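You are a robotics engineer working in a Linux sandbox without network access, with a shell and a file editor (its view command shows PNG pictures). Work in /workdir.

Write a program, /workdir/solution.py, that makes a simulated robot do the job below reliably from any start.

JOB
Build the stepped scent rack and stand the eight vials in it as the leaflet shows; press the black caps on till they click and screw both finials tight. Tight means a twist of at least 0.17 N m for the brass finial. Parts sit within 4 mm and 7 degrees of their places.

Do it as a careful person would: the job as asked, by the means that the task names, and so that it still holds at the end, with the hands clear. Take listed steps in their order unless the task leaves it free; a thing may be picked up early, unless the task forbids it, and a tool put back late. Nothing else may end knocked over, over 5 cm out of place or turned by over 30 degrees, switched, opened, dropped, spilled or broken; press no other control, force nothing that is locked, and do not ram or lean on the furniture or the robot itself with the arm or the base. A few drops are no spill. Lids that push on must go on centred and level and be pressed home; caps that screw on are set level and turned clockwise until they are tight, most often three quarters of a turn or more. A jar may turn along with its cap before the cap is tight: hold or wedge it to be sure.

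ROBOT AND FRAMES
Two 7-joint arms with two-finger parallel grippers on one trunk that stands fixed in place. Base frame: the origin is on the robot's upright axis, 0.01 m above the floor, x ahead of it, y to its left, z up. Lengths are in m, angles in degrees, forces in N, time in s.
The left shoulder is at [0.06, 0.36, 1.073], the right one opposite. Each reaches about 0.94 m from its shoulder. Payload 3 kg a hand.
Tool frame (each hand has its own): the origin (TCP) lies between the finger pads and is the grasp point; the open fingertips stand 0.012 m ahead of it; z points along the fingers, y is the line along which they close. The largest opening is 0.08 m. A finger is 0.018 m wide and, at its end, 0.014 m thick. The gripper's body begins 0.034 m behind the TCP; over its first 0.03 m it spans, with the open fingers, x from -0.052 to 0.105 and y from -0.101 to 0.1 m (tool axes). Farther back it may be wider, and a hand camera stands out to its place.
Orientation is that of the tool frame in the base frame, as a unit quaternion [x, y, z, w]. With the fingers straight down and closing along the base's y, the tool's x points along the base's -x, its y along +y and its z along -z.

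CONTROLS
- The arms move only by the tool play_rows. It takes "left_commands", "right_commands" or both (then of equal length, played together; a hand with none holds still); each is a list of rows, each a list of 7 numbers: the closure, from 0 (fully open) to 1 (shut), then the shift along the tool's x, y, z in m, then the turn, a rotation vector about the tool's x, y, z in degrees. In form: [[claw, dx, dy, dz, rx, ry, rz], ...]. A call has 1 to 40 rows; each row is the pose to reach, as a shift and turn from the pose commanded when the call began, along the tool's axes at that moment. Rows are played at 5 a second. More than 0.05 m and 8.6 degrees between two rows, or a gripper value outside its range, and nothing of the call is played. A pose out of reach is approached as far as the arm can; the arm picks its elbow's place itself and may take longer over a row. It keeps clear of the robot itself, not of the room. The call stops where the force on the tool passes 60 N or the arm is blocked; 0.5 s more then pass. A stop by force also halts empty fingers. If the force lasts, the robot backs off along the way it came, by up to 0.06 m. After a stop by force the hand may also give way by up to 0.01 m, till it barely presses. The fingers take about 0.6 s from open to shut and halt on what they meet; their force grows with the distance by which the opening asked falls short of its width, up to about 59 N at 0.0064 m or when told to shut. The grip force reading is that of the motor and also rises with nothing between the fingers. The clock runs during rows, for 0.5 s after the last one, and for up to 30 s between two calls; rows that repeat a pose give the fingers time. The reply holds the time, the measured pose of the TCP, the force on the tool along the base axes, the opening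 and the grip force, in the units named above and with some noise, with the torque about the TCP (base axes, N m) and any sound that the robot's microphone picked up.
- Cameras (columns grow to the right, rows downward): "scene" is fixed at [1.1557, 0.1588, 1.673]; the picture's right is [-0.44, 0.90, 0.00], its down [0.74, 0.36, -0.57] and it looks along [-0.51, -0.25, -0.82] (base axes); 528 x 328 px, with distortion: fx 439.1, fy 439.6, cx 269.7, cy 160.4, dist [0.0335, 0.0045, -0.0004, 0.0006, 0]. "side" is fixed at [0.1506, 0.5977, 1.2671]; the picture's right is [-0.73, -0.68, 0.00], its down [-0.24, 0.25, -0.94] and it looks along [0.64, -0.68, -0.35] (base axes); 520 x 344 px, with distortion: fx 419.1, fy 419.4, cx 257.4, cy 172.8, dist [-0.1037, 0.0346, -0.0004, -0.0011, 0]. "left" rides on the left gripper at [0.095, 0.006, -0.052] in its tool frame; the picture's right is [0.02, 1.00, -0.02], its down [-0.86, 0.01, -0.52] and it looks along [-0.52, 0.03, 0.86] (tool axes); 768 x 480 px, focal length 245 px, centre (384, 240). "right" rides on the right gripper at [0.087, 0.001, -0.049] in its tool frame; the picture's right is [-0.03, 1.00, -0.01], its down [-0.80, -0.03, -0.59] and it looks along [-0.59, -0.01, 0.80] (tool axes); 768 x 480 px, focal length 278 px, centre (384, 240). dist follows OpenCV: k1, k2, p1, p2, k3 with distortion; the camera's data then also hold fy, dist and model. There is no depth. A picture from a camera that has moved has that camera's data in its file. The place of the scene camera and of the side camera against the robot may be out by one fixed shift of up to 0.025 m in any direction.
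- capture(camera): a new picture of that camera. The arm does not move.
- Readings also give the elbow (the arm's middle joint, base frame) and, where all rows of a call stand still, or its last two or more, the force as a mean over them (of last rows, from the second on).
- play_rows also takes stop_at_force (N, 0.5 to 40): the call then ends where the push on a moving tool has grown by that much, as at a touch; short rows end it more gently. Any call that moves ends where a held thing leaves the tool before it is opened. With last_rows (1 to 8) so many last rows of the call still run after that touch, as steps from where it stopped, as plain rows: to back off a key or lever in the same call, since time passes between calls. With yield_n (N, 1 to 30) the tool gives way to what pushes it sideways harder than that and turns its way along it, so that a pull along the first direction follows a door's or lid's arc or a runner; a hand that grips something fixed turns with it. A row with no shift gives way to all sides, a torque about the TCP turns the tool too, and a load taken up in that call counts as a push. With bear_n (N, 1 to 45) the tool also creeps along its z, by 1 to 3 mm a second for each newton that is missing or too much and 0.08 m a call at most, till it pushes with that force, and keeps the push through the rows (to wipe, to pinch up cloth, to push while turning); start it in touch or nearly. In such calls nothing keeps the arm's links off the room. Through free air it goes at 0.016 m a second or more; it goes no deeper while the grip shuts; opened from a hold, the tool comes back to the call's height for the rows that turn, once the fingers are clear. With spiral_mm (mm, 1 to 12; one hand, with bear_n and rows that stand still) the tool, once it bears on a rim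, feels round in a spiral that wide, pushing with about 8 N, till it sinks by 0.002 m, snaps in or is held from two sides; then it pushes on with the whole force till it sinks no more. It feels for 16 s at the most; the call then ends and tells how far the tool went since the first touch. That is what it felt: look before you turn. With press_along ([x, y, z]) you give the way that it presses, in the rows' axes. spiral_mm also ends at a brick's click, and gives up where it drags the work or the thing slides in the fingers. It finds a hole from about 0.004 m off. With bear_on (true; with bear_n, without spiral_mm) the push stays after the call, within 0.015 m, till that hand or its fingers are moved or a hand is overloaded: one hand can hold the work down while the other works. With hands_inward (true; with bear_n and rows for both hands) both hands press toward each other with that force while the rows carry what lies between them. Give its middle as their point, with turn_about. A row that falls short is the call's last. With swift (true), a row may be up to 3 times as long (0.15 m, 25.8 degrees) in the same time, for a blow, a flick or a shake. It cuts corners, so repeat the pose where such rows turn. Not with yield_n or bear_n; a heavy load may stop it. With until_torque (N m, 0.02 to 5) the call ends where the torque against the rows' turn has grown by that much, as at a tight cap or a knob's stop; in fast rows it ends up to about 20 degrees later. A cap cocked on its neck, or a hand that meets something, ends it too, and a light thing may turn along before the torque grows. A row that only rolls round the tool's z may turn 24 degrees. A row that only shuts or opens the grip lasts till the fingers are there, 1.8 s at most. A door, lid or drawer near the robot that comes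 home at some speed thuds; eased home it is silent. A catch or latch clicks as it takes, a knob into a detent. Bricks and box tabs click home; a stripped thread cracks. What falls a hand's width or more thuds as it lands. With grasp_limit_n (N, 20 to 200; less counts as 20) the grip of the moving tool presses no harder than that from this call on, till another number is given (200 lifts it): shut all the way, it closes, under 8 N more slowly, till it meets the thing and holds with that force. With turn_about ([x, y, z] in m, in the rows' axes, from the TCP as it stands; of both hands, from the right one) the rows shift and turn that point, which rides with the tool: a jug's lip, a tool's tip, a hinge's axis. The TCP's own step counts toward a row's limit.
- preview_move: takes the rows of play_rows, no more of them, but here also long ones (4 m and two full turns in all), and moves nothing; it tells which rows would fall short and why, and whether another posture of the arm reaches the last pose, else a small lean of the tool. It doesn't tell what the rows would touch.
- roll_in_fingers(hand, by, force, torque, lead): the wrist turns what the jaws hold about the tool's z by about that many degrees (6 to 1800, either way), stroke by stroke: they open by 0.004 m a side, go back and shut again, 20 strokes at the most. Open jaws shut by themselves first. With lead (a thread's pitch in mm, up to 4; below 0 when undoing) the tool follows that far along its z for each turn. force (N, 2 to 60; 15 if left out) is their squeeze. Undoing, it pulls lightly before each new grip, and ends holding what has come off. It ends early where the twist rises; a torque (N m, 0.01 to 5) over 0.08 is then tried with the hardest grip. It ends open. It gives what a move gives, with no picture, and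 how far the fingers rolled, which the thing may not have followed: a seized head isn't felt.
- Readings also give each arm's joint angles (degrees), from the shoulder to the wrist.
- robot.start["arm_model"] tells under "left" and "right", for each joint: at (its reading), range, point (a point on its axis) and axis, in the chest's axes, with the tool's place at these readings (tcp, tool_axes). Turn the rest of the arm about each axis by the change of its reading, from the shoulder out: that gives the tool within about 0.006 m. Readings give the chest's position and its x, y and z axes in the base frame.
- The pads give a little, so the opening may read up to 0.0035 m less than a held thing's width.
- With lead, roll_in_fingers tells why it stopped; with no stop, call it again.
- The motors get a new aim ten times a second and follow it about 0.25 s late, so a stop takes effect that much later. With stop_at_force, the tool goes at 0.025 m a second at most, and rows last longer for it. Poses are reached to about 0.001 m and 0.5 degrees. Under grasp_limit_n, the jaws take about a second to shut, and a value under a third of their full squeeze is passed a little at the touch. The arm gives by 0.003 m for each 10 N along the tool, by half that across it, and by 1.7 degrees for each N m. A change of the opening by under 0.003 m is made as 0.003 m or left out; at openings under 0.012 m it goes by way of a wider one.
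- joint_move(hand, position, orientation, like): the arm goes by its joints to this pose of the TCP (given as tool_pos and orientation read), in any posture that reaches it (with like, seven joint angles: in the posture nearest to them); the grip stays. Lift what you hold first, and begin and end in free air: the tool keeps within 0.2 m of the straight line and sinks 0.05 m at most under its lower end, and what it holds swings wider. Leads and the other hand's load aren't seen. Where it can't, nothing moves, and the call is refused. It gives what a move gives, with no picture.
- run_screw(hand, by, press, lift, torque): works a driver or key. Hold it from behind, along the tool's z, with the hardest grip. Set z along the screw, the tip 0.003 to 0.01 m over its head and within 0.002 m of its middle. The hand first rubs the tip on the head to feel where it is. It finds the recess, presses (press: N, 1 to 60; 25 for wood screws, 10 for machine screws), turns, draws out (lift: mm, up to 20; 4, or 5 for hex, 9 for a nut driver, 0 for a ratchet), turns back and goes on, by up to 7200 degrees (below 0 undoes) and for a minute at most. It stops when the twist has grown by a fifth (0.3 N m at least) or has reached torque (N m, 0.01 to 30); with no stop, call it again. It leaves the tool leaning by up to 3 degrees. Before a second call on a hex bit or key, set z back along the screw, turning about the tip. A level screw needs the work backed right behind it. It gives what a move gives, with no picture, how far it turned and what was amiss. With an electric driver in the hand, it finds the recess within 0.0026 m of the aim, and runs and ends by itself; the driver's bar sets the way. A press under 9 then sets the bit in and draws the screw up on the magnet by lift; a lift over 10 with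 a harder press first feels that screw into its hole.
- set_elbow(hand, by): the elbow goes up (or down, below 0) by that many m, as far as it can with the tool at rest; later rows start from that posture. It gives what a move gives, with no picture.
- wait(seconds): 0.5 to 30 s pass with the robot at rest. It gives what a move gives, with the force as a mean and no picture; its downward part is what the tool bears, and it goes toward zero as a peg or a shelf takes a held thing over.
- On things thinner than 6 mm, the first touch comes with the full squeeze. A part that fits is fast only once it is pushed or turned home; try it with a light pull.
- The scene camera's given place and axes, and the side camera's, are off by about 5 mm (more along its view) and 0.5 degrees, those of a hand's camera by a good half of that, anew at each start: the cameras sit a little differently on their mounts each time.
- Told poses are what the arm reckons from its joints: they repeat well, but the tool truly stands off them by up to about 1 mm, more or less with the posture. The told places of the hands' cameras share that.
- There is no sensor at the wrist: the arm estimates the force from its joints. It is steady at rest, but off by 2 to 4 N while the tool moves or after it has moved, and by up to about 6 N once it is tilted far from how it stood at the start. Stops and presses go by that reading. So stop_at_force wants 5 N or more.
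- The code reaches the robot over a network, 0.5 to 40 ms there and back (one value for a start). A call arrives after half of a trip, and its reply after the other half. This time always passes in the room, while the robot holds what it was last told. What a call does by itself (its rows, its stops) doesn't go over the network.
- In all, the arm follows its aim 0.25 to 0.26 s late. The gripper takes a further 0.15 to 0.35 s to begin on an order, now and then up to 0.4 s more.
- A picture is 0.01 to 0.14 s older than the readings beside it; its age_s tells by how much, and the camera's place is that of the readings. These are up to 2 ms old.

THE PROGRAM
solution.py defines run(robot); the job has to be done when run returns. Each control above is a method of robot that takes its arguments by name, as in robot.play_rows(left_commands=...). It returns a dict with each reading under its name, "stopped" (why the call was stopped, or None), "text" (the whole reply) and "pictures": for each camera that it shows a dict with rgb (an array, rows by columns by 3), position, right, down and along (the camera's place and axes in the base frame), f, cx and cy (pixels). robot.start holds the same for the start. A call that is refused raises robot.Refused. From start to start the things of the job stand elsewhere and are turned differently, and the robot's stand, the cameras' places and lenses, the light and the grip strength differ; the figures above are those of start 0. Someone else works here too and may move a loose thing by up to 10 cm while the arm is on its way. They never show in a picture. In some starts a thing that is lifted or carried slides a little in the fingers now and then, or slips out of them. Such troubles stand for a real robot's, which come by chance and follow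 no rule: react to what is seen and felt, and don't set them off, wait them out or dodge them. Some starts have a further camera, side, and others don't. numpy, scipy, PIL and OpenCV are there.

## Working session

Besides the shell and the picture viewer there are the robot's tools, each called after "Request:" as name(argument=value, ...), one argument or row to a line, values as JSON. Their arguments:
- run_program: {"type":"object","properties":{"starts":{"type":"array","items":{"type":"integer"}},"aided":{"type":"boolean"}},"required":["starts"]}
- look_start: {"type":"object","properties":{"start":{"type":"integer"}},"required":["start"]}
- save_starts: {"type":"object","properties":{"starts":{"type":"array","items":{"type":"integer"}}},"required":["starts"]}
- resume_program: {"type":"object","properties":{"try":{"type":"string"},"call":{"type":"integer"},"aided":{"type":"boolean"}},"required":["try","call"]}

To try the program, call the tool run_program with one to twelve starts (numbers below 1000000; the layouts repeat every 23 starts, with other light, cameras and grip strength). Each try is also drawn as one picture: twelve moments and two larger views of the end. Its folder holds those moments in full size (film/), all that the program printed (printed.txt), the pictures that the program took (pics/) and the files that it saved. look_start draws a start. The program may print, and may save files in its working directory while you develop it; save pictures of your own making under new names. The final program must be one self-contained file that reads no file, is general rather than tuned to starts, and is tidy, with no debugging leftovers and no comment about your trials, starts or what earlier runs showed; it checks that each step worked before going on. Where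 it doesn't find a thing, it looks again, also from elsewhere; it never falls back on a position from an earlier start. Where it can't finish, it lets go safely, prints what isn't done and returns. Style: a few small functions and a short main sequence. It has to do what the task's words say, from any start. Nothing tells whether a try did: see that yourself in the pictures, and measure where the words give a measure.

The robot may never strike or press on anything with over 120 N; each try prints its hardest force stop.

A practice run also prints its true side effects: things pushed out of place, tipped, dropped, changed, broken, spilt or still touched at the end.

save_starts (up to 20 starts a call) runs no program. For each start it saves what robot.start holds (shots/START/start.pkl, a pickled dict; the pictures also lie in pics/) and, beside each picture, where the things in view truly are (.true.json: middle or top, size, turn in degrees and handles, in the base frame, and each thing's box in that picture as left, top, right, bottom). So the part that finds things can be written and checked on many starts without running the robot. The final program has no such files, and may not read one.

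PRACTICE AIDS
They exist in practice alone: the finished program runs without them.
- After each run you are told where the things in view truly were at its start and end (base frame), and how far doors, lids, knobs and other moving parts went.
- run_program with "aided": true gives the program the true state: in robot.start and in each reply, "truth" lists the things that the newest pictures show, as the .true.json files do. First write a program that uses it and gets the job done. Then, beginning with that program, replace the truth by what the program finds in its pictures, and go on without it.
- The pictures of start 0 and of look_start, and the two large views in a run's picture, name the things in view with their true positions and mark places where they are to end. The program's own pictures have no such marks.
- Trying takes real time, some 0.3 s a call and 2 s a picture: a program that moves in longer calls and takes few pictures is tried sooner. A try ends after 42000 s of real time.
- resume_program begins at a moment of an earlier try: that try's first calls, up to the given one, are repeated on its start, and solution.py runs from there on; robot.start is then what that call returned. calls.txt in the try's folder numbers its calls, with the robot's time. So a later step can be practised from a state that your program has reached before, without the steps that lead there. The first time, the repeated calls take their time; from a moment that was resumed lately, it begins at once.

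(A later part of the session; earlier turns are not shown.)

View /workdir/runs/037_start122/film.png

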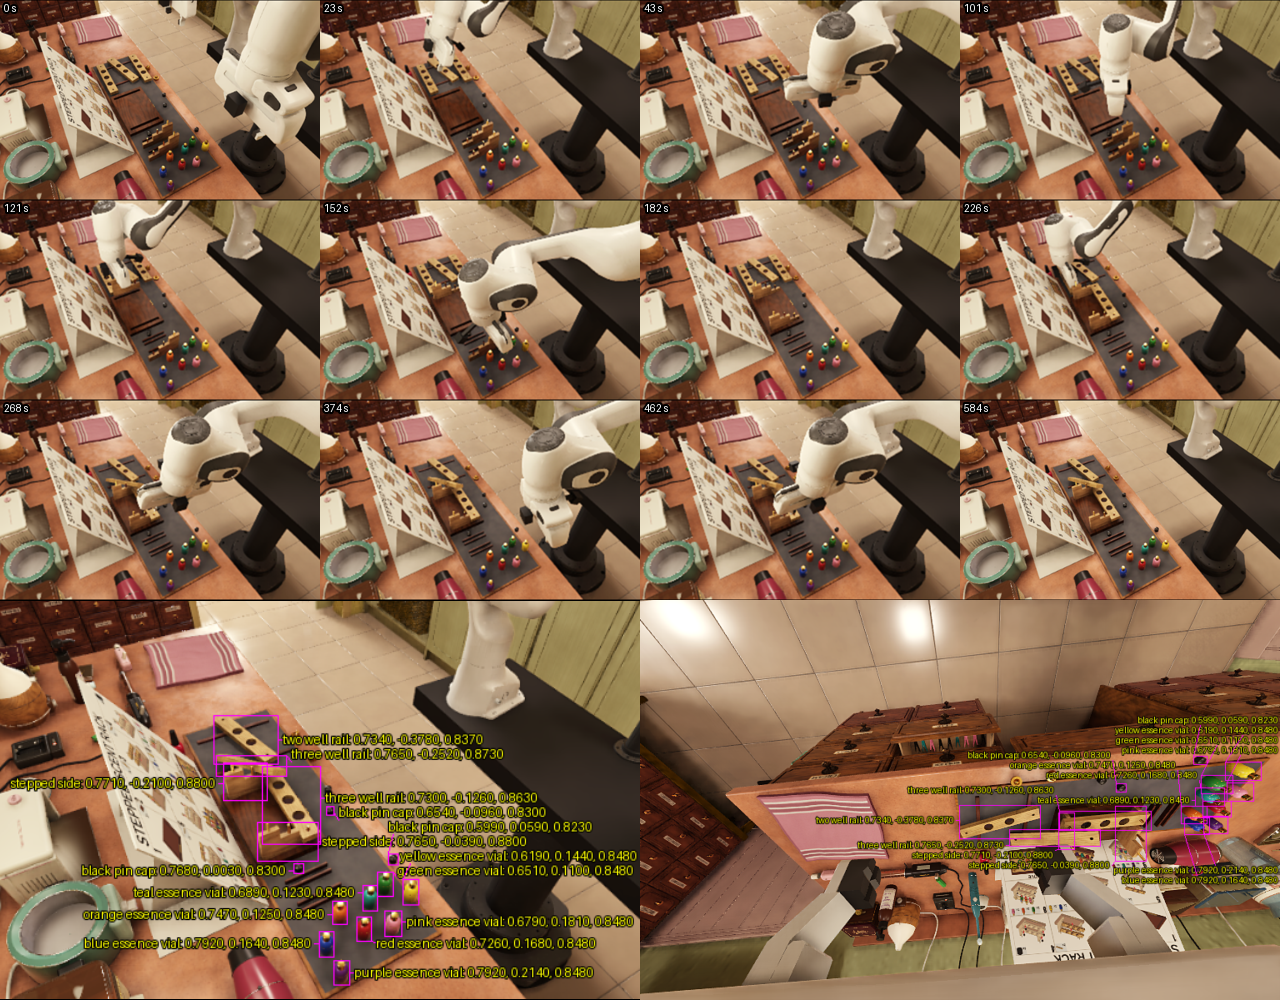

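```bash
cd /workdir; cat dev/e_arm.py dev/f_plan.py
```

```text
# ---------------------------------------------------------------- arms

OPEN = 0.08
TOUCH = 6.0  # N


class Arm:
    def __init__(self, robot, name):
        self.robot, self.name, self.sign = robot, name, 1 if name == "left" else -1
        self.shoulder = np.add(robot.start["chest position"], (0.06, 0.36 * self.sign, 0))
        self.home = tool_at(self.shoulder + (0.39, 0.12 * self.sign, 0.07))
        self.read(robot.start)
        self.aim, self.width, self.load, self.clicked = self.pose, min(self.opening, OPEN), None, False
        self.easy_joints, self.eye = list(self.joints), Eye(inverse(self.pose) @ told_pose(self.shot()))

    def read(self, reply):
        keys = "tool_pos", "orientation", "opening", "wrist_force", "moment", "joint angles"
        place, turn, self.opening, force, moment, self.joints = (reply[f"{self.name}_{key}"] for key in keys)
        self.pose = rigid(Rotation.from_quat(turn).as_matrix(), place)
        self.force, self.twist = np.array(force), moment[2]
        for sound in re.findall("snap|click|pop", str(reply.get("heard"))):
            self.clicked = sound != "pop"
        if re.search("heard: (?!snap)", reply["text"]): note("HEARD", reply)
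        return reply

    def shot(self):
        return self.robot.capture(camera=self.name)["pictures"][self.name]

    def picture(self):
        return Picture(self.shot(), self.eye, round(self.opening, 4))

    def posture(self, pose):
        """At a tool pose: the reach left, the last joint's angle from the middle of its range, and the wrist's bend."""
        x, y, z = apply(inverse(pose), self.shoulder) + 0.207 * Z
        aside = math.hypot(x, y) - 0.088
        span = math.hypot(z, aside)
        bend = math.degrees(math.atan2(aside, -z) - math.acos(min(1, (span + 0.0475 / span) / 0.786))) - 12
        return 0.713 - span, wrapped(math.degrees(math.atan2(y, x)) + 45 * self.sign), bend

    def within_reach(self, pose):
        while self.posture(pose)[0] < 0:
            pose = shifted(pose, 2 * MM * unit((self.shoulder - pose[:3, 3]) * (1, 1, 0)))
        return pose

    def above(self, height):
        return self.within_reach(shifted(self.aim, height * Z))

    def way(self, stations, step=0.04):
        """Tool poses along straight lines through the stations, rolling the way round that the wrist allows."""
        for start, end in zip(stations, stations[1:]):
            roll = self.posture(start)[1] - self.posture(end)[1]
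            *_, z, w = Rotation.from_matrix((inverse(start) @ end)[:3, :3]).as_quat()
            roll += wrapped(2 * math.degrees(math.atan2(z, w)) - roll)
            rest = inverse(start) @ end @ pose_at(yaw=-roll)
            count = 1 + int(max(length(rest[:3, 3]) / step, length(turn_of(rest) + roll * Z) / 8))
            for share in np.arange(1, count + 1) / count:
                yield start @ twist(share * np.r_[rest[:3, 3], np.radians(turn_of(rest))]) @ pose_at(yaw=share * roll)

    def play(self, poses, **how):
        """Plays tool poses as rows, and checks that the load is still held."""
        steps = [inverse(self.aim) @ pose for pose in poses]
        rows = [np.r_[1 - self.width / OPEN, step[:3, 3], turn_of(step)].tolist() for step in steps]
        try:
            reply = self.read(self.robot.play_rows(**{f"{self.name}_commands": rows}, **how))
        except self.robot.Refused as refusal:
            raise Trouble(str(refusal)) from None
        self.track_aim(poses[-1], reply, plain=not how)
        if self.load and (self.opening < 3 * MM or "left the tool" in reply["text"]):
            self.load = None
            note("LOST", self.opening, (self.pose - poses[0])[:3, 3] / MM, reply)
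            raise Trouble("it slipped out of the fingers")
        return reply

    def track_aim(self, goal, reply, plain):
        """Keeps track of the pose that the arm is told to hold after rows toward a goal."""
        self.aim, along = goal, unit(goal[:3, 3] - self.aim[:3, 3])
        if reply["stopped"]:
            self.aim = shifted(self.aim, along * (along @ (self.pose - self.aim)[:3, 3]))
        error, trust = inverse(self.aim) @ self.pose, 0.0
        if "now the measured" in reply["text"]:
            trust = 1.0
        elif plain and "out of reach" not in reply["text"]:
            trust = 0.2 if near(self.aim, self.pose, 3 * MM, 2) else 0.8
        if not near(self.aim, self.pose, 3 * MM, 2) and plain: note("OFF", error[:3, 3] / MM, turn_of(error), reply)
        self.aim = self.aim @ twist(trust * np.r_[error[:3, 3], np.radians(turn_of(error))])

    def move(self, *stations):
        poses = [*self.way([self.aim, *stations]), stations[-1], stations[-1]]
        for first in range(0, len(poses), 21):
            stopped = self.play([*self.way([self.aim, poses[first]], 0.048), *poses[first + 1:first + 21]])["stopped"]
            if not stopped and not near(self.pose, self.aim, 8 * MM, 4):
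                note("JOINTS", self.joints)
                stopped = self.play([*self.way([self.aim, self.pose]), self.pose])["stopped"] or "the arm falls short"
            if stopped:
                raise Trouble(stopped)

    def feel(self, pose, step=2 * MM):
        """Goes slowly toward the pose, till the tool touches something."""
        step = max(step, length((pose - self.aim)[:3, 3]) / 39)
        return self.play([*self.way([self.aim, pose], step)], stop_at_force=TOUCH)

    def grip(self, width, force=200):
        self.width = width
        self.play([self.aim], grasp_limit_n=force)

    def is_wound(self):
        """Whether the shoulder or the forearm has wound itself toward the end of its range."""
        return max(abs(self.joints[0]), abs(self.joints[2]), abs(self.joints[4]) - 20) > 110

    def unwind(self):
        """Brings the parked arm into the posture that it had at first."""
        place, turn = self.home[:3, 3].tolist(), Rotation.from_matrix(self.home[:3, :3]).as_quat().tolist()
        with contextlib.suppress(self.robot.Refused):
            self.read(self.robot.joint_move(hand=self.name, position=place, orientation=turn, like=self.easy_joints))
            self.aim = self.pose


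# ---------------------------------------------------------------- planning

STROKE_STEP = 7.5  # degrees
LEANS = (6, 12, 18, 25, 32, 40, 48, 65, 90, 110, 135)
Grasp = collections.namedtuple("Grasp", "pose width opening cost")
Plan = collections.namedtuple("Plan", "cost arm grasp pick place relay", defaults=[None] * 5)


class Bench:
    """The hands, the parts as last seen, the fixed things round them, and the tool poses that did not work."""

    def __init__(self, arms, base, loose):
        self.arms, self.base, self.rack, self.loose = arms, base, [base], loose
        self.planned, self.failed = [], []
        self.lay_out()

    def lay_out(self):
        self.mat = Part("mat", "grey", self.base.pose, self.base.shape.scale)
        self.leaflet = Part("leaflet", "white", self.base.pose @ pose_at((0.104, -0.166, 0.036), 0, -60), 0.475)

    @property
    def parts(self):
        return self.rack + self.loose

    def grounds(self, part, cell=3 * MM):
        """A grid of points at which the part may rest: on the table, the mat or the rack."""
        points = apply(self.mat.pose, plane(np.arange(-0.21, 0.17, cell), np.arange(-0.47, 0.47, cell)))
        points[..., 2] += 7 * MM * (part.kind in WELLS) - np.clip(self.mat.gaps(points), 0, 1)
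        for under in self.rack:
            top = points * (1, 1, 0) + Z * (under.pose[2, 3] + under.shape.bounds[1, 2] - MM)
            if under is not part and under.kind in ("base", *RAILS):
                points = np.where(under.gaps(top)[..., None] < 0, top, points)
        return [points]

    def gaps(self, points, but=None, most=0.03):
        """The least distance from the points to each thing, the mat first."""
        points = np.ascontiguousarray(points.T)
        box = points.min(1) - most, points.max(1) + most
        things = self.mat, self.leaflet, *self.parts
        return np.array([thing.gap(points, box, most) for thing in things if thing is not but])

    def clearance(self, arm, pose):
        """The least distance to anything else from the hand with its load, or from the empty hand at any opening."""
        if arm.load:
            points = [hand_shape(round(arm.opening, 3)).skin[::2], apply(arm.load.held, arm.load.shape.skin)]
        else:
            points = [hand_shape(OPEN * third / 3).skin[third::4] for third in range(4)]
        return self.gaps(apply(pose, np.concatenate(points)), arm.load).min()

    def crowding(self, part, pose, grasp):
        """The cost of how near the hand comes to other things when it holds the part at that pose."""
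        hand = hand_shape(grasp.opening).skin
        points = apply(pose @ grasp.pose, hand)
        fingers = self.gaps(points[hand[:, 2] > -0.03], part, 4 * MM) / (4 * MM)
        fingers[0] = self.mat.gaps(points[hand[:, 2] > -0.01] + 2 * MM * Z).min() / (4 * MM)
        body = self.gaps(points[hand[:, 2] <= -0.03], part, 9 * MM) / (9 * MM)
        repeats = sum(abs(tool - pose @ grasp.pose).sum(0) @ (1, 1, 1, 100) < 1 for tool in self.failed)
        return (np.maximum(1 - fingers, 0) ** 4 * 12 + np.maximum(1 - body, 0) ** 4 * 40).sum() + 4 * repeats


def holds_of(part):
    """Where the fingertips may go on a part (mm): spot, heading, width held, room to spare, most lean and cost."""
    if part.kind in WELLS:
        wells = WELLS[part.kind]
        return [((0, (a + b) / 2, 6), 0, b - a - 25.2, 25.2 - 14 / part.shape.scale, 40, 0)
                for a, b in zip(wells, wells[1:])]
    if part.kind == "side":
        faces = [((x, 0, 67), yaw, 10, room, 40, abs(x - 30) / 15 + 5 / room)
                 for x in (30, 54) for yaw in (0, 180) for room in (10, 3.5)]
        edges = [((28.4, y, 66 - abs(y)), yaw, 62.6, 10, 110, 5 + abs(y)) for y in (0, -5, 5) for yaw in (90, 270)]
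        return faces + edges
    levels = {"cap": [(2.5, 15.8, 0), (6, 15.8, 4)], "finial": [(3.5, 25, 0), (7, 25, 4)],
              "vial": [(21, 23.8, 0), (41, 12, 1.5)]}[part.kind]
    return [((x, 0, z), 0, width, room, 135, cost + 5 / room + abs(x))
            for z, width, cost in levels for x, room in ((0, 10), (0, 5), (-4, 6), (4, 6))]


def grasps_of(part, holds):
    """The holds at every lean at which the pads cover enough of the part and the gripper's body stays off it."""
    part = part.moved(np.eye(4))
    for spot, yaw, width, room, most, cost in holds:
        width, opening = width * part.shape.size, round((width + room) * part.shape.size, 4)
        pad, hand = grid(np.arange(-8, 9) * MM, [width / 2], np.arange(-6, 11) * MM), hand_shape(opening).skin
        body = hand[(hand[:, 2] < -0.0335) & (abs(hand[:, 0]) > 0.011)]
        for lean in [0] + [sign * angle for angle in LEANS for sign in (-1, 1) if angle <= most]:
            tips = 5 * math.cos(math.radians(lean)) + 9 * abs(math.sin(math.radians(lean)))
            pose = tool_at(np.multiply(spot, part.shape.size) + tips * MM * Z, yaw, lean) @ pose_at(-7 * MM * Z)
            if (part.gaps(apply(pose, pad)) < 0.35 * MM).sum() > 16 and part.gaps(apply(pose, body)).min() > MM:
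                yield Grasp(pose, width, opening, cost)


def turns_of(part, pose):
    """The turns that leave a part as it is."""
    if part.kind in ROUND:
        return [pose_at(yaw=yaw + math.degrees(math.atan2(pose[2, 1], pose[2, 0]))) for yaw in range(0, 360, 15)]
    return [pose_at(yaw=yaw) for yaw in range(0, 360, 180 if part.kind in WELLS else 360)]


def strain(arm, tool):
    """The cost of a tool pose for an arm."""
    lean, yaw, (x, y, _) = 180 - tilt_of(tool), yaw_of(tool), tool[:3, 3] - arm.shoulder
    if lean > 52:
        return math.inf
    spare, wrist, bend = arm.posture(tool)
    spare = min(spare, arm.posture(shifted(tool, 0.03 * Z))[0])
    if spare < 0 or abs(wrist) > 156 or bend < -27:
        return math.inf
    backwards = abs(wrapped(yaw - math.degrees(math.atan2(y, x)) + 168 * arm.sign)) < 35
    return (lean / 18) ** 2 + backwards * lean / 5 + (wrist / 130) ** 4 + (yaw / 180) ** 2 + math.exp(-spare / 0.01)


def best_turn(bench, arm, part, pose, grasp, bound, slant=False):
    """The cheapest of the equal ways to hold the part at a pose, or at a slant from which it rocks into it."""
    best, turns = (math.inf, None), turns_of(part, pose)
    if slant and tilt_of(pose) < 5:
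        turns = [turn @ pose_at(2.5 * MM * Z, 0, math.copysign(17, grasp.pose[0, 2])) for turn in turns]
    for cost, turn in sorted(((strain(arm, pose @ turn @ grasp.pose), turn) for turn in turns), key=first_of):
        if cost < min(bound, best[0]):
            best = min(best, (cost + bench.crowding(part, pose @ turn, grasp), turn), key=first_of)
    return best


def carries(bench, part, goals, weight):
    """For each goal, the cheapest way to take the part there in one grasp."""
    plans, slant = [Plan(math.inf)] * len(goals), part.kind in ROUND and tilt_of(part.pose) > 45
    for grasp in sorted(grasps_of(part, holds_of(part)), key=lambda grasp: grasp.cost - tilt_of(grasp.pose) / 18):
        for arm in bench.arms:
            first, turn = best_turn(bench, arm, part, part.pose, grasp, min(40, max(plan.cost for plan in plans)))
            for index, goal in enumerate(goals):
                bound = (min(60, plans[index].cost) - first - grasp.cost) / weight
                if bound > 0:
                    second, place = best_turn(bench, arm, part, goal, grasp, bound, slant)
                    if second < bound:
                        plans[index] = Plan(first + grasp.cost + weight * second, arm, grasp, turn, goal @ place)
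    return plans


def free_spots(bench, part, resting):
    """Some poses at which the part could rest in that way, apart from everything else."""
    if part.kind == "side" and tilt_of(resting) > 45:
        yield bench.base.at(-15, 45, BASE_TOP) @ resting
    for y in (-300, -200, -100, 0, 100, 200, 300):
        poses = [bench.mat.at(x, y + dy, 3) @ resting for x in range(-125, 30, 25) for dy in (-33, 0, 33)]
        rooms = [bench.gaps(apply(pose, part.shape.skin[::3]), part) for pose in poses]
        rooms = [min(gaps[1:]) * (gaps[0] > 2 * MM) - 0.01 * pose[0, 3] for gaps, pose in zip(rooms, poses)]
        if max(rooms) > 4 * MM:
            yield shifted(poses[np.argmax(rooms)], -3 * MM * Z)


def best_carry(bench, part, goal, relays=None):
    """The best way to the goal, or to a spot where the part stands upright or lies with its top toward the robot."""
    direct = part.kind not in ROUND or tilt_of(part.pose) < 5
    best = carries(bench, part, [goal], 2)[0] if direct else Plan(math.inf)
    lying = [pose for poses in rest_poses(part) for pose in poses if pose[0, 2] < -0.999 and tilt_of(part.pose) > 45]
    across = [pose_at(yaw=yaw) for yaw in (-90, 90) if part.kind not in ROUND]
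    inland = [shifted(pose, 0.05 * X) for pose in lying if part.kind in ROUND]  # what rolls is kept from the edge
    ways = [(np.eye(4), 7), *((pose, 20) for pose in across + inland), *((pose, 28) for pose in lying)]
    for resting, detour in ways[:relays]:
        spots = list(free_spots(bench, part, resting)) if best.cost > detour + 3 else []
        plans = carries(bench, part, spots, 1) if spots else []
        for plan, spot in sorted(zip(plans, spots), key=lambda each: each[0].cost):
            if plan.cost + detour < best.cost:
                here, part.pose = part.pose, spot
                rest, part.pose = best_carry(bench, part, goal, int(tilt_of(spot) > 45)).cost, here
                best = min(best, plan._replace(cost=plan.cost + detour + rest, relay=True), key=first_of)
    return best


def plan_carry(bench, part, goal):
    plan = best_carry(bench, part, goal)
    if plan.arm is None:
        part.pose = NOWHERE  # it may have been seen wrongly, so it is sought afresh
        raise Trouble("no hand can get at it")
    bench.planned = [pose @ plan.grasp.pose for pose in (part.pose @ plan.pick, plan.place)]
    return plan


def plan_stroke(bench, part):
    """The hand, the grasp and the tool poses of the longest clockwise stroke round a seated finial."""
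    options = []
    for grasp, arm in itertools.product(grasps_of(part, holds_of(part)[:1]), bench.arms):
        poses = [part.pose @ pose_at(yaw=-STROKE_STEP * step) for step in range(48)]
        clear = [strain(arm, pose @ grasp.pose) < 9 and arm.posture(pose @ grasp.pose)[0] > 0.012 for pose in poses]
        handicap = (180 - tilt_of(grasp.pose)) / 8
        if min(sum(clear), 26) - handicap > max((option[0] for option in options), default=0):
            clear = [good and bench.crowding(part, pose, grasp) < 2 for good, pose in zip(clear, poses)]
            for good, steps in itertools.groupby(range(96), lambda step: clear[step % 48]):
                steps = list(steps)
                steps = steps[max(0, len(steps) // 2 - 13):][:26]
                stroke = [shifted(poses[step % 48] @ grasp.pose, Z * (steps[0] - step) * MM / 48) for step in steps]
                if good and len(steps) > 5:
                    options.append((len(steps) - handicap, arm, grasp, stroke))
    if not options:
        raise Trouble("no hand can turn it")
    _, arm, grasp, stroke = max(options, key=first_of)
    bench.planned = stroke[:1]
    return arm, grasp, stroke
```

```bash
cd /workdir; cat dev/g_job.py
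```

```text
# ---------------------------------------------------------------- looking

KIT = [*((kind, "maple") for kind in RAILS), *[("side", "oak")] * 2, *(("vial", colour) for colour in VIAL_TINTS),
       *[("cap", "black")] * 4, *[("finial", "brass")] * 2]
VIEWS = {"right": [((-0.10, -0.27, 0.20), 0, -10), ((-0.05, -0.17, 0.20), -70, -15), ((0.01, -0.15, 0.15), 0, 22),
                   ((-0.12, -0.06, 0.19), 0, -15), ((-0.10, 0.02, 0.20), 75, -5)],
         "left": [((-0.11, 0.17, 0.20), 0, -12), ((-0.07, 0.19, 0.21), 70, -15), ((-0.11, 0.31, 0.19), 0, -10),
                  ((-0.05, 0.30, 0.20), -85, -10), ((-0.04, 0.20, 0.21), -160, -20)]}


def find_base(arms):
    base, pictures = Part("base", "walnut", np.eye(4), 0.96), []
    grounds = [plane(np.arange(0.4, 1.1, 0.008), np.arange(-0.7, 0.7, 0.008), z) for z in np.arange(0.75, 0.92, 0.02)]
    for arm in arms:
        arm.move(arm.home)
    for arm in arms:
        for x, y, z, yaw, lean in ((0.62, 0.38, 1.15, -10, -5), (0.70, 0.2, 1.17, 0, -15), (0.66, 0.02, 1.15, 10, -5)):
            arm.move(tool_at((x, y * arm.sign, z), yaw * arm.sign, lean))
            pictures.append(arm.picture())
        arm.eye.grey = np.log(12 + np.percentile([p.rgb[::8, ::8] for p in pictures[-3:]], 97, (0, 1, 2))) - 0.82
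        if search(base, pictures, grounds) > 0.68:
            return base
        arm.move(arm.home)
    raise Trouble("the base is not seen")


def overview(bench, swerve):
    """Pictures of the whole mat from both hands, which also calibrate their cameras."""
    felt, pictures = apply(bench.mat.pose, plane(np.linspace(-0.13, -0.08, 8), np.linspace(-0.16, 0.32, 40))), []
    for arm in bench.arms:
        own = [picture_from(bench, arm, bench.mat.pose @ tool_at(place + swerve * 2 * MM * X, yaw + swerve, lean))
               for place, yaw, lean in VIEWS[arm.name]]
        calibrate(arm.eye, own)
        greys = [picture.sample(picture.project(felt))[picture.frames(felt)] for picture in own]
        arm.eye.grey = np.log(12 + np.median(np.concatenate(greys), 0))
        pictures += own
    return pictures


def find_rack(bench, pictures):
    """Places the rack anew; if it has been pushed far, its top rail or else its base tells where to."""
    top, play = [part for part in bench.rack if part.kind in ("base", *RAILS)][-1], play_of((8, 8, 1), (0, 0, 4))
    if fit(bench.rack, pictures, play, bench.parts) < 0.5:
        found, ground = copy.copy(top), bench.grounds(top, 4 * MM)[0] * (1, 1, 0) + top.pose[2, 3] * Z
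        if search(found, pictures, [ground], bench.loose) > 0.45:
            turn = wrapped(2 * (yaw_of(found.pose) - yaw_of(top.pose))) / 2
            push = pose_at(found.middle, turn) @ pose_at(-top.middle)
            note("PUSHED", found, 1, top)
            for part in bench.rack:
                part.pose = push @ part.pose
    note("rack", bench.base, fit(bench.rack, pictures, play, bench.parts))


def take_stock(bench, swerve=0):
    """Finds the rack and all loose parts: where they were last seen, or else anywhere on the bench."""
    pictures, base = overview(bench, swerve), bench.base
    if len(bench.rack) > 1:
        find_rack(bench, pictures)
    elif settle(base, pictures, ()) < 0.5:
        note("BASE", base, search(base, pictures, bench.grounds(base, 6 * MM)))
    if not swerve:
        bench.lay_out()
    lost = [part for part in bench.loose if not part.pose[2, 3] or confirm(part, pictures, bench.parts) < 0.55]
    for part in lost:
        part.pose, part.shape = NOWHERE, shape_of(part.kind, base.shape.scale)
    for part in lost:
        support = search(part, pictures, bench.grounds(part), bench.parts)
        note("found", part, support)
    rails, vials = ([part for part in bench.loose if part.kind.endswith(kind)] for kind in ("rail", "vial"))
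    if len(rails) > 1:
        sort_rails(rails, pictures)
    if len(vials) > 4:
        sort_colours(vials, pictures, bench.parts)


def learn_order(bench):
    """Looks at the leaflet from near by, and from other sides if need be."""
    for yaw, lean in ((0, 22), (-20, 28), (20, 16)):
        with contextlib.suppress(Trouble):
            view = bench.mat.pose @ tool_at((0.01, -0.15, 0.15), yaw, lean)
            return read_leaflet(copy.copy(bench.leaflet), picture_from(bench, bench.arms[0], view))
    raise Trouble("the leaflet cannot be read")


def park(bench, arm):
    if not near(arm.aim, arm.home, 0.02, 10):
        arm.move(arm.above(max(0, bench.mat.pose[2, 3] + 0.25 - arm.aim[2, 3])))
        with contextlib.suppress(Trouble):
            arm.move(arm.home)
        arm.unwind()


def clear_above(bench, arm, pose, room):
    while bench.clearance(arm, arm.within_reach(pose)) < room:
        pose = shifted(pose, 5 * MM * Z)
    return arm.within_reach(pose)


def travel(bench, arm, pose, width=OPEN):
    """Parks the other hand and takes this one by the lowest clear way to a pose, or as near above it as is clear."""
    for other in bench.arms:
        if other is not arm:
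            park(bench, other)
    start, goal = (clear_above(bench, arm, end, 3 * MM if arm.load else 0.01) for end in (arm.aim, pose))
    if not arm.load and arm.width != width:
        arm.move(start)
        arm.grip(width)
    room = min(0.02, *(bench.clearance(arm, end) - 2 * MM for end in (start, goal)))
    lowest = max(start[2, 3], goal[2, 3])
    for height in (None, *np.arange(lowest, lowest + 0.21, 0.03)):
        tops = [arm.within_reach(shifted(end, Z * (height - end[2, 3]))) for end in (start, goal) if height]
        if all(bench.clearance(arm, each) > room for each in arm.way([start, *tops, goal], 0.02)):
            break
    arm.move(start, *tops, goal)


def picture_from(bench, arm, view):
    travel(bench, arm, view)
    return arm.picture()


def look(bench, arm, pose, height):
    """Two pictures from above a tool pose, one from each side."""
    views = [shifted(pose, height * Z + aside * pose[:3, 1]) for aside in (-0.035, 0.035)]
    return [picture_from(bench, arm, view) for view in sorted(views, key=lambda view: length((view - arm.aim)[:3, 3]))]


def find_again(bench, part, pictures):
    """Places a part anew from close pictures."""
    before=part.moved(part.pose)
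    support, least = confirm(part, pictures, bench.parts), {"cap": 0.66, "finial": 0.58}.get(part.kind, 0.5)
    note("settled", part, support, before)
    if support < least + 0.1:
        elsewhere = copy.copy(part)
        better = search(elsewhere, pictures, bench.grounds(part), [other for other in bench.parts if other is not part])
        note("sought", elsewhere, better, before)
        support, part.pose = max((support, part.pose), (better - 0.03, elsewhere.pose), key=first_of)
    if support < least:
        part.pose = NOWHERE
        raise Trouble("it is not seen")


class Seat:
    """Where a part goes: down by a depth from one or two mouths, each a spot on a part of the rack."""

    def __init__(self, depth, *mouths):
        self.mouths, self.depth = mouths, depth * mouths[0][0].shape.size

    def pose(self, bench, pictures=()):
        mouths, everything = [], bench.parts
        if pictures:
            support = fit(bench.rack, pictures, play_of((2, 2, 0.7), (0, 0, 1)), everything)
            note("rack", bench.base, support)
            if support < 0.35:
                raise Trouble("the rack is not where it was")
        for part, spot in self.mouths:
            local, others = part.moved(part.pose), [other for other in everything if other is not part]
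            if pictures:
                radius = 0.062 if part is bench.base else 0.025
                support = fit([local], pictures, play_of((1, 1, 0.3)), others, part.at(*spot)[:3, 3], radius)
                note("mouth", local, support, part)
            mouths.append(local.at(*spot)[:3, 3])
        x, y, _ = mouths[-1] - mouths[0]
        yaw = math.degrees(math.atan2(-x, y)) if y else yaw_of(bench.base.pose)
        return pose_at(np.mean(mouths, 0) - self.depth * Z, yaw)


def check_seated(bench, arm, part, seat, proud):
    """Looks whether the part sits level in its seat, or proud of it by no more than is allowed."""
    pictures = look(bench, arm, arm.aim, 0.02)
    goal = seat.pose(bench, pictures)
    support = settle(part, pictures, bench.parts)
    note("placed", part, support, part.moved(goal))
    x, y, z = part.middle - part.moved(goal).middle
    if support < 0.45 or math.hypot(x, y) > 3 * MM or z > proud + 2 * MM or tilt_of(part.pose) > 6:
        raise Trouble("it does not sit in its place")
    part.pose = shifted(goal, (x, y, 0)) if part.kind == "finial" else goal


# ---------------------------------------------------------------- handling

HOPS = [np.zeros(3)] + [pose_at(yaw=yaw)[:3, 0] * radius * MM for radius, yaws in (
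    (1.1, (0, 180, 90, 270)), (1.7, (45, 225, 135, 315)), (2.3, (0, 180))) for yaw in yaws]
PROUD = {"cap": 2 * MM, "finial": 6.4 * MM}  # how far above its seat a part rests before it is fastened
PRESS = 53.0  # N, the most that a cap is pressed with
TIGHT, FIRM = 0.19, 0.3  # N m; the twist is read with noise, so low readings count only as a mean of three


def lower(arm, pose, slack, hops):
    """Lowers the tool to a pose by touch; where it is caught early, it hops aside and tries again."""
    for index, hop in enumerate(hops):
        if index:
            arm.move(shifted(arm.aim, 2 * MM * Z), shifted(pose, hop + Z * (arm.aim[2, 3] - pose[2, 3] + 2 * MM)))
        reply = arm.feel(shifted(pose, hop), step=3 * MM)
        note("lower", index, (arm.pose - pose)[:3, 3] / MM, reply)
        if arm.pose[2, 3] - pose[2, 3] < slack:
            return True
    return False


def approach(bench, part, goal):
    """Plans a carry and brings the hand over the part, till a close look bears the plan out."""
    for turn in range(6):
        plan, before = plan_carry(bench, part, goal), part.pose
        note("plan", plan, part)
        find_again(bench, part, look(bench, plan.arm, part.pose @ plan.pick @ plan.grasp.pose, 0.055))
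        if plan.arm.is_wound() and turn < 2:
            note("WOUND", plan.arm.name, np.round(plan.arm.joints))
            park(bench, plan.arm)
        elif near(before, part.pose, 5 * MM, 8):
            return plan
    raise Trouble("it does not stay in one place")


def reach_round(bench, arm, grasp, tool):
    """Lowers the open fingers round a part."""
    travel(bench, arm, shifted(tool, 0.03 * Z), grasp.opening)
    arm.move(shifted(tool, 0.03 * Z))
    if not lower(arm, tool, 2.5 * MM, HOPS[:5]):
        raise Trouble("the fingers do not get round it")


def check_grip(arm, grasp):
    if not -4 * MM < arm.opening - grasp.width < 1.5 * MM:
        raise Trouble("the fingers do not hold it")


def pick(bench, part, plan):
    arm, grasp, tool = plan.arm, plan.grasp, part.pose @ plan.pick @ plan.grasp.pose
    reach_round(bench, arm, grasp, tool)
    arm.grip(0, 30 if part.kind == "vial" else 200)
    note("grip", round(arm.opening / MM, 1), round(grasp.width / MM, 1))
    check_grip(arm, grasp)
    x, _, z = (inverse(arm.pose) @ tool)[:3, 3]
    arm.load, part.held, part.taken = part, pose_at((x, 0, z)) @ inverse(grasp.pose), part.pose @ plan.pick
    arm.move(arm.above(0.03))


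def feel_load(part, picture):
    """Corrects how the part lies in the fingers, in case it has slid."""
    view, kept, slid = copy.copy(picture), part.moved(part.held), part.moved(part.held)
    view.told, view.tool = view.eye.mount, np.eye(4)
    support = fit([kept], [view], play_of((0.15, 0.7, 0.5), 0.2), around=np.zeros(3))
    note("held", kept, support, part.moved(part.held))
    better = [fit([slid], [view], play_of((1.5, 1, 4), (0.5, 7, 0.5)), around=np.zeros(3)) for _ in range(2)][-1]
    before, after = (view.project(apply(pose, part.shape.skin)) for pose in (part.held, slid.pose))
    has_slid = better > support + 0.02 and length(after - before).mean() > 3
    if has_slid: note("slid", slid, better, part.moved(part.held))
    part.held = slid.pose if has_slid else kept.pose
    picture.load = part.moved(picture.tool @ part.held)


def hover(bench, arm, place, depth=0.0):
    """Brings the load over a place; returns a picture of both."""
    picture = picture_from(bench, arm, shifted(place @ inverse(arm.load.held), (depth + 0.022) * Z))
    feel_load(arm.load, picture)
    return picture


def set_down(arm, place, depth=0.0, proud=0.0):
    """Lowers the load to a place that lies a depth under its mouth; returns whether it got there."""
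    tool = place @ inverse(arm.load.held)
    arm.move(shifted(tool, (depth + 0.018) * Z), shifted(tool, (depth + 4 * MM) * Z))
    slack = min(proud + 4 * MM, (proud + depth) / 2) if depth else 4 * MM
    return lower(arm, shifted(tool, -3 * MM * Z), 3 * MM + slack, HOPS if depth else HOPS[:1])


def release(arm, room=0.008):
    if arm.load:
        arm.load.pose, arm.load = arm.pose @ arm.load.held, None
    arm.grip(min(OPEN, arm.opening + room))
    arm.move(arm.above(0.035))


def put_back(bench, arm):
    """Sets what a hand still holds down where it was taken from."""
    for unwind in (False, True):
        with contextlib.suppress(Trouble):
            if arm.load:
                arm.move(arm.above(0.03))
                if unwind:
                    park(bench, arm)
                hover(bench, arm, arm.load.taken)
                set_down(arm, arm.load.taken)
            return


def free_hands(bench):
    """Empties and parks the hands after a failed step."""
    for arm in bench.arms:
        put_back(bench, arm)
        with contextlib.suppress(Trouble):
            if arm.width == 0 and arm.opening > 3 * MM:
                release(arm)
            park(bench, arm)


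def insert(bench, arm, seat, turn):
    """Puts the load into its seat, looking anew whenever it does not go in."""
    for leeway in (0, 0.7 * MM, 1.4 * MM):
        picture = hover(bench, arm, seat.pose(bench) @ turn, seat.depth)
        if set_down(arm, seat.pose(bench, [picture]) @ turn, seat.depth, PROUD.get(arm.load.kind, 0) + leeway):
            return
        arm.move(arm.above(0.02))
    raise Trouble("it does not go into its place")


def press_home(arm, cap):
    """Presses on a cap with the shut fingertips, straight down and harder and harder, till it clicks."""
    tip = np.clip(20 * -arm.aim[2, 0], -6, 6) * MM * X + 12 * MM * Z
    tool = rigid(arm.aim[:3, :3], cap.at(z=15)[:3, 3]) @ pose_at(-tip)
    arm.grip(0)
    arm.move(shifted(tool, 4 * MM * Z))
    free = arm.force
    arm.feel(shifted(tool, -8 * MM * Z))
    touch = arm.aim
    note("top", (arm.pose - tool)[:3, 3] / MM)
    for _ in range(12):
        if not arm.clicked:
            step = np.clip((arm.force - free - PRESS * Z) * (0.12, 0.12, 0.35), -5, 5) * MM
            arm.play([shifted(arm.aim, share * step) for share in (0.5, 1, 1, 1)], grasp_limit_n=200)
            note("press", round((arm.force - free)[2]), arm.force - free, (arm.pose - tool)[:3, 3] / MM, (arm.aim - tool)[:3, 3] / MM, "snap" * arm.clicked)
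    arm.move(touch, shifted(touch, 0.02 * Z))


def carry(bench, part, seat):
    """Takes the part to its seat, by way of free spots where one grasp will not do; returns the hand."""
    for _ in range(4):
        goal = seat.pose(bench)
        plan = approach(bench, part, goal)
        pick(bench, part, plan)
        if plan.relay:
            hover(bench, plan.arm, plan.place)
            set_down(plan.arm, plan.place)
        else:
            insert(bench, plan.arm, seat, inverse(goal) @ plan.place)
        release(plan.arm, plan.grasp.opening - plan.arm.opening)
        if not plan.relay:
            return plan.arm
    raise Trouble("no hand gets it to its place")


def turn_once(arm, grasp, stroke, wanted):
    """One stroke, bearing down so that the rack stays; returns the steps turned and the twist held at the end."""
    free, done, low = arm.twist, len(stroke) - 1, [shifted(pose, -3 * MM * Z) for pose in stroke]
    arm.grip(0)
    check_grip(arm, grasp)
    arm.play(low[:1], grasp_limit_n=200)
    if arm.play(low[1:], until_torque=wanted + 0.03)["stopped"]:
        done = int(np.argmin([length(turn_of(inverse(pose) @ arm.pose)) for pose in stroke]))
        for done in range(done + 1, min(done + 6, len(stroke))):
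            arm.play(low[done - 1:done + 1], grasp_limit_n=200)
            if arm.twist - free > wanted + 0.06:
                break
    held = arm.twist
    arm.grip(grasp.opening)
    return done, held - arm.twist


def screw_tight(bench, part):
    """Turns a finial that sits on its pin, stroke by stroke, till it holds against the twist asked for."""
    arm, grasp, stroke = plan_stroke(bench, part)
    note("stroke", arm.name, len(stroke), round(yaw_of(stroke[0])), round(180 - tilt_of(stroke[0])))
    reach_round(bench, arm, grasp, stroke[0])
    turned, twists = 0, [0, 0, 0]
    while turned < 9 * 360:
        tight = np.mean(twists[-3:]) > TIGHT
        steps, held = turn_once(arm, grasp, stroke, FIRM if tight else TIGHT)
        turned += max(steps, 4) * STROKE_STEP
        if steps < len(stroke) - 1 or held > 0.1: note("twist", turned, steps, round(held, 2), "torque")
        if tight or held > FIRM + 0.05:
            print(f"{part.name}: tight at {max(held, *twists[-3:]):.2f} N m")
            arm.move(arm.above(0.035))
            return arm
        arm.play(stroke[steps::-1])
        twists.append(held)
    raise Trouble("it does not get tight")


# ---------------------------------------------------------------- the job

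def put_in(bench, part, seat):
    check_seated(bench, carry(bench, part, seat), part, seat, PROUD.get(part.kind, 0))


def press_on(bench, part, seat):
    """Puts on a cap; one that has clicked is never taken up again, as the rack would come with it."""
    if not any(arm.clicked for arm in bench.arms):
        arm = carry(bench, part, seat)
        press_home(arm, part)
        if not arm.clicked:
            raise Trouble("it does not click")


def tighten(bench, part, seat):
    check_seated(bench, screw_tight(bench, part), part, seat, -0.5 * MM)


def persist(step, bench, part, seat):
    """Does a step; where it fails, frees the hands, looks over the whole bench and tries another way."""
    for swerve in (0, 12, -12, 20, -6):
        try:
            if swerve:
                take_stock(bench, swerve)
            return step(bench, part, seat)
        except Trouble as trouble:
            why = f"{part.name}: {trouble}"
            note("TROUBLE", why)
            print(why)
            bench.failed += bench.planned
            free_hands(bench)
    raise Trouble(why)


def mount(bench, kind, seat, colour=None):
    """Fits the handiest loose part of that kind into the seat."""
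    choice = [part for part in bench.loose if part.kind == kind and colour in (None, part.colour)]
    part = min(choice, key=lambda part: carries(bench, part, [seat.pose(bench)], 2)[0].cost)
    note("==", part.name)
    for arm in bench.arms:
        arm.clicked = False
    persist(press_on if kind == "cap" else put_in, bench, part, seat)
    bench.loose.remove(part)
    bench.rack.append(part)
    if kind == "finial":
        persist(tighten, bench, part, seat)
    part.pose = seat.pose(bench)
    return part


def build(bench, colours):
    sides = [mount(bench, "side", Seat(BASE_TOP - SLOT_FLOOR, (bench.base, (0, y, BASE_TOP)))) for y in (-SPAN, SPAN)]
    pins = [[(side, (x, 0, top + PIN)) for side in sides] for x, top in STEPS]
    rails = [mount(bench, RAILS[step], Seat(PIN, *pins[step])) for step in (0, 1)]
    for pin in pins[0] + pins[1]:
        mount(bench, "cap", Seat(PIN - RAIL_TOP, pin))
    rails.append(mount(bench, RAILS[2], Seat(PIN, *pins[2])))
    for pin in pins[2]:
        mount(bench, "finial", Seat(PIN - RAIL_TOP, pin))
    wells = [(rail, (0, y, RAIL_TOP)) for rail in rails for y in WELLS[rail.kind]]
    for well, colour in sorted(zip(wells, colours), key=lambda each: -rails.index(each[0][0])):
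        mount(bench, "vial", Seat(RAIL_TOP - WELL_FLOOR, well), colour)


def run(robot):
    arms = [Arm(robot, "right"), Arm(robot, "left")]
    loose = [Part(kind, colour, NOWHERE, 1.0) for kind, colour in KIT]
    try:
        bench = Bench(arms, find_base(arms), loose)
        watch(bench)
        take_stock(bench)
        build(bench, learn_order(bench))
        free_hands(bench)
        note("DONE")
        print("Done: the rack is built and the vials stand in it.")
    except Trouble as trouble:
        print(f"Not done: {trouble}. Not fitted: {', '.join(part.name for part in loose)}.")
```

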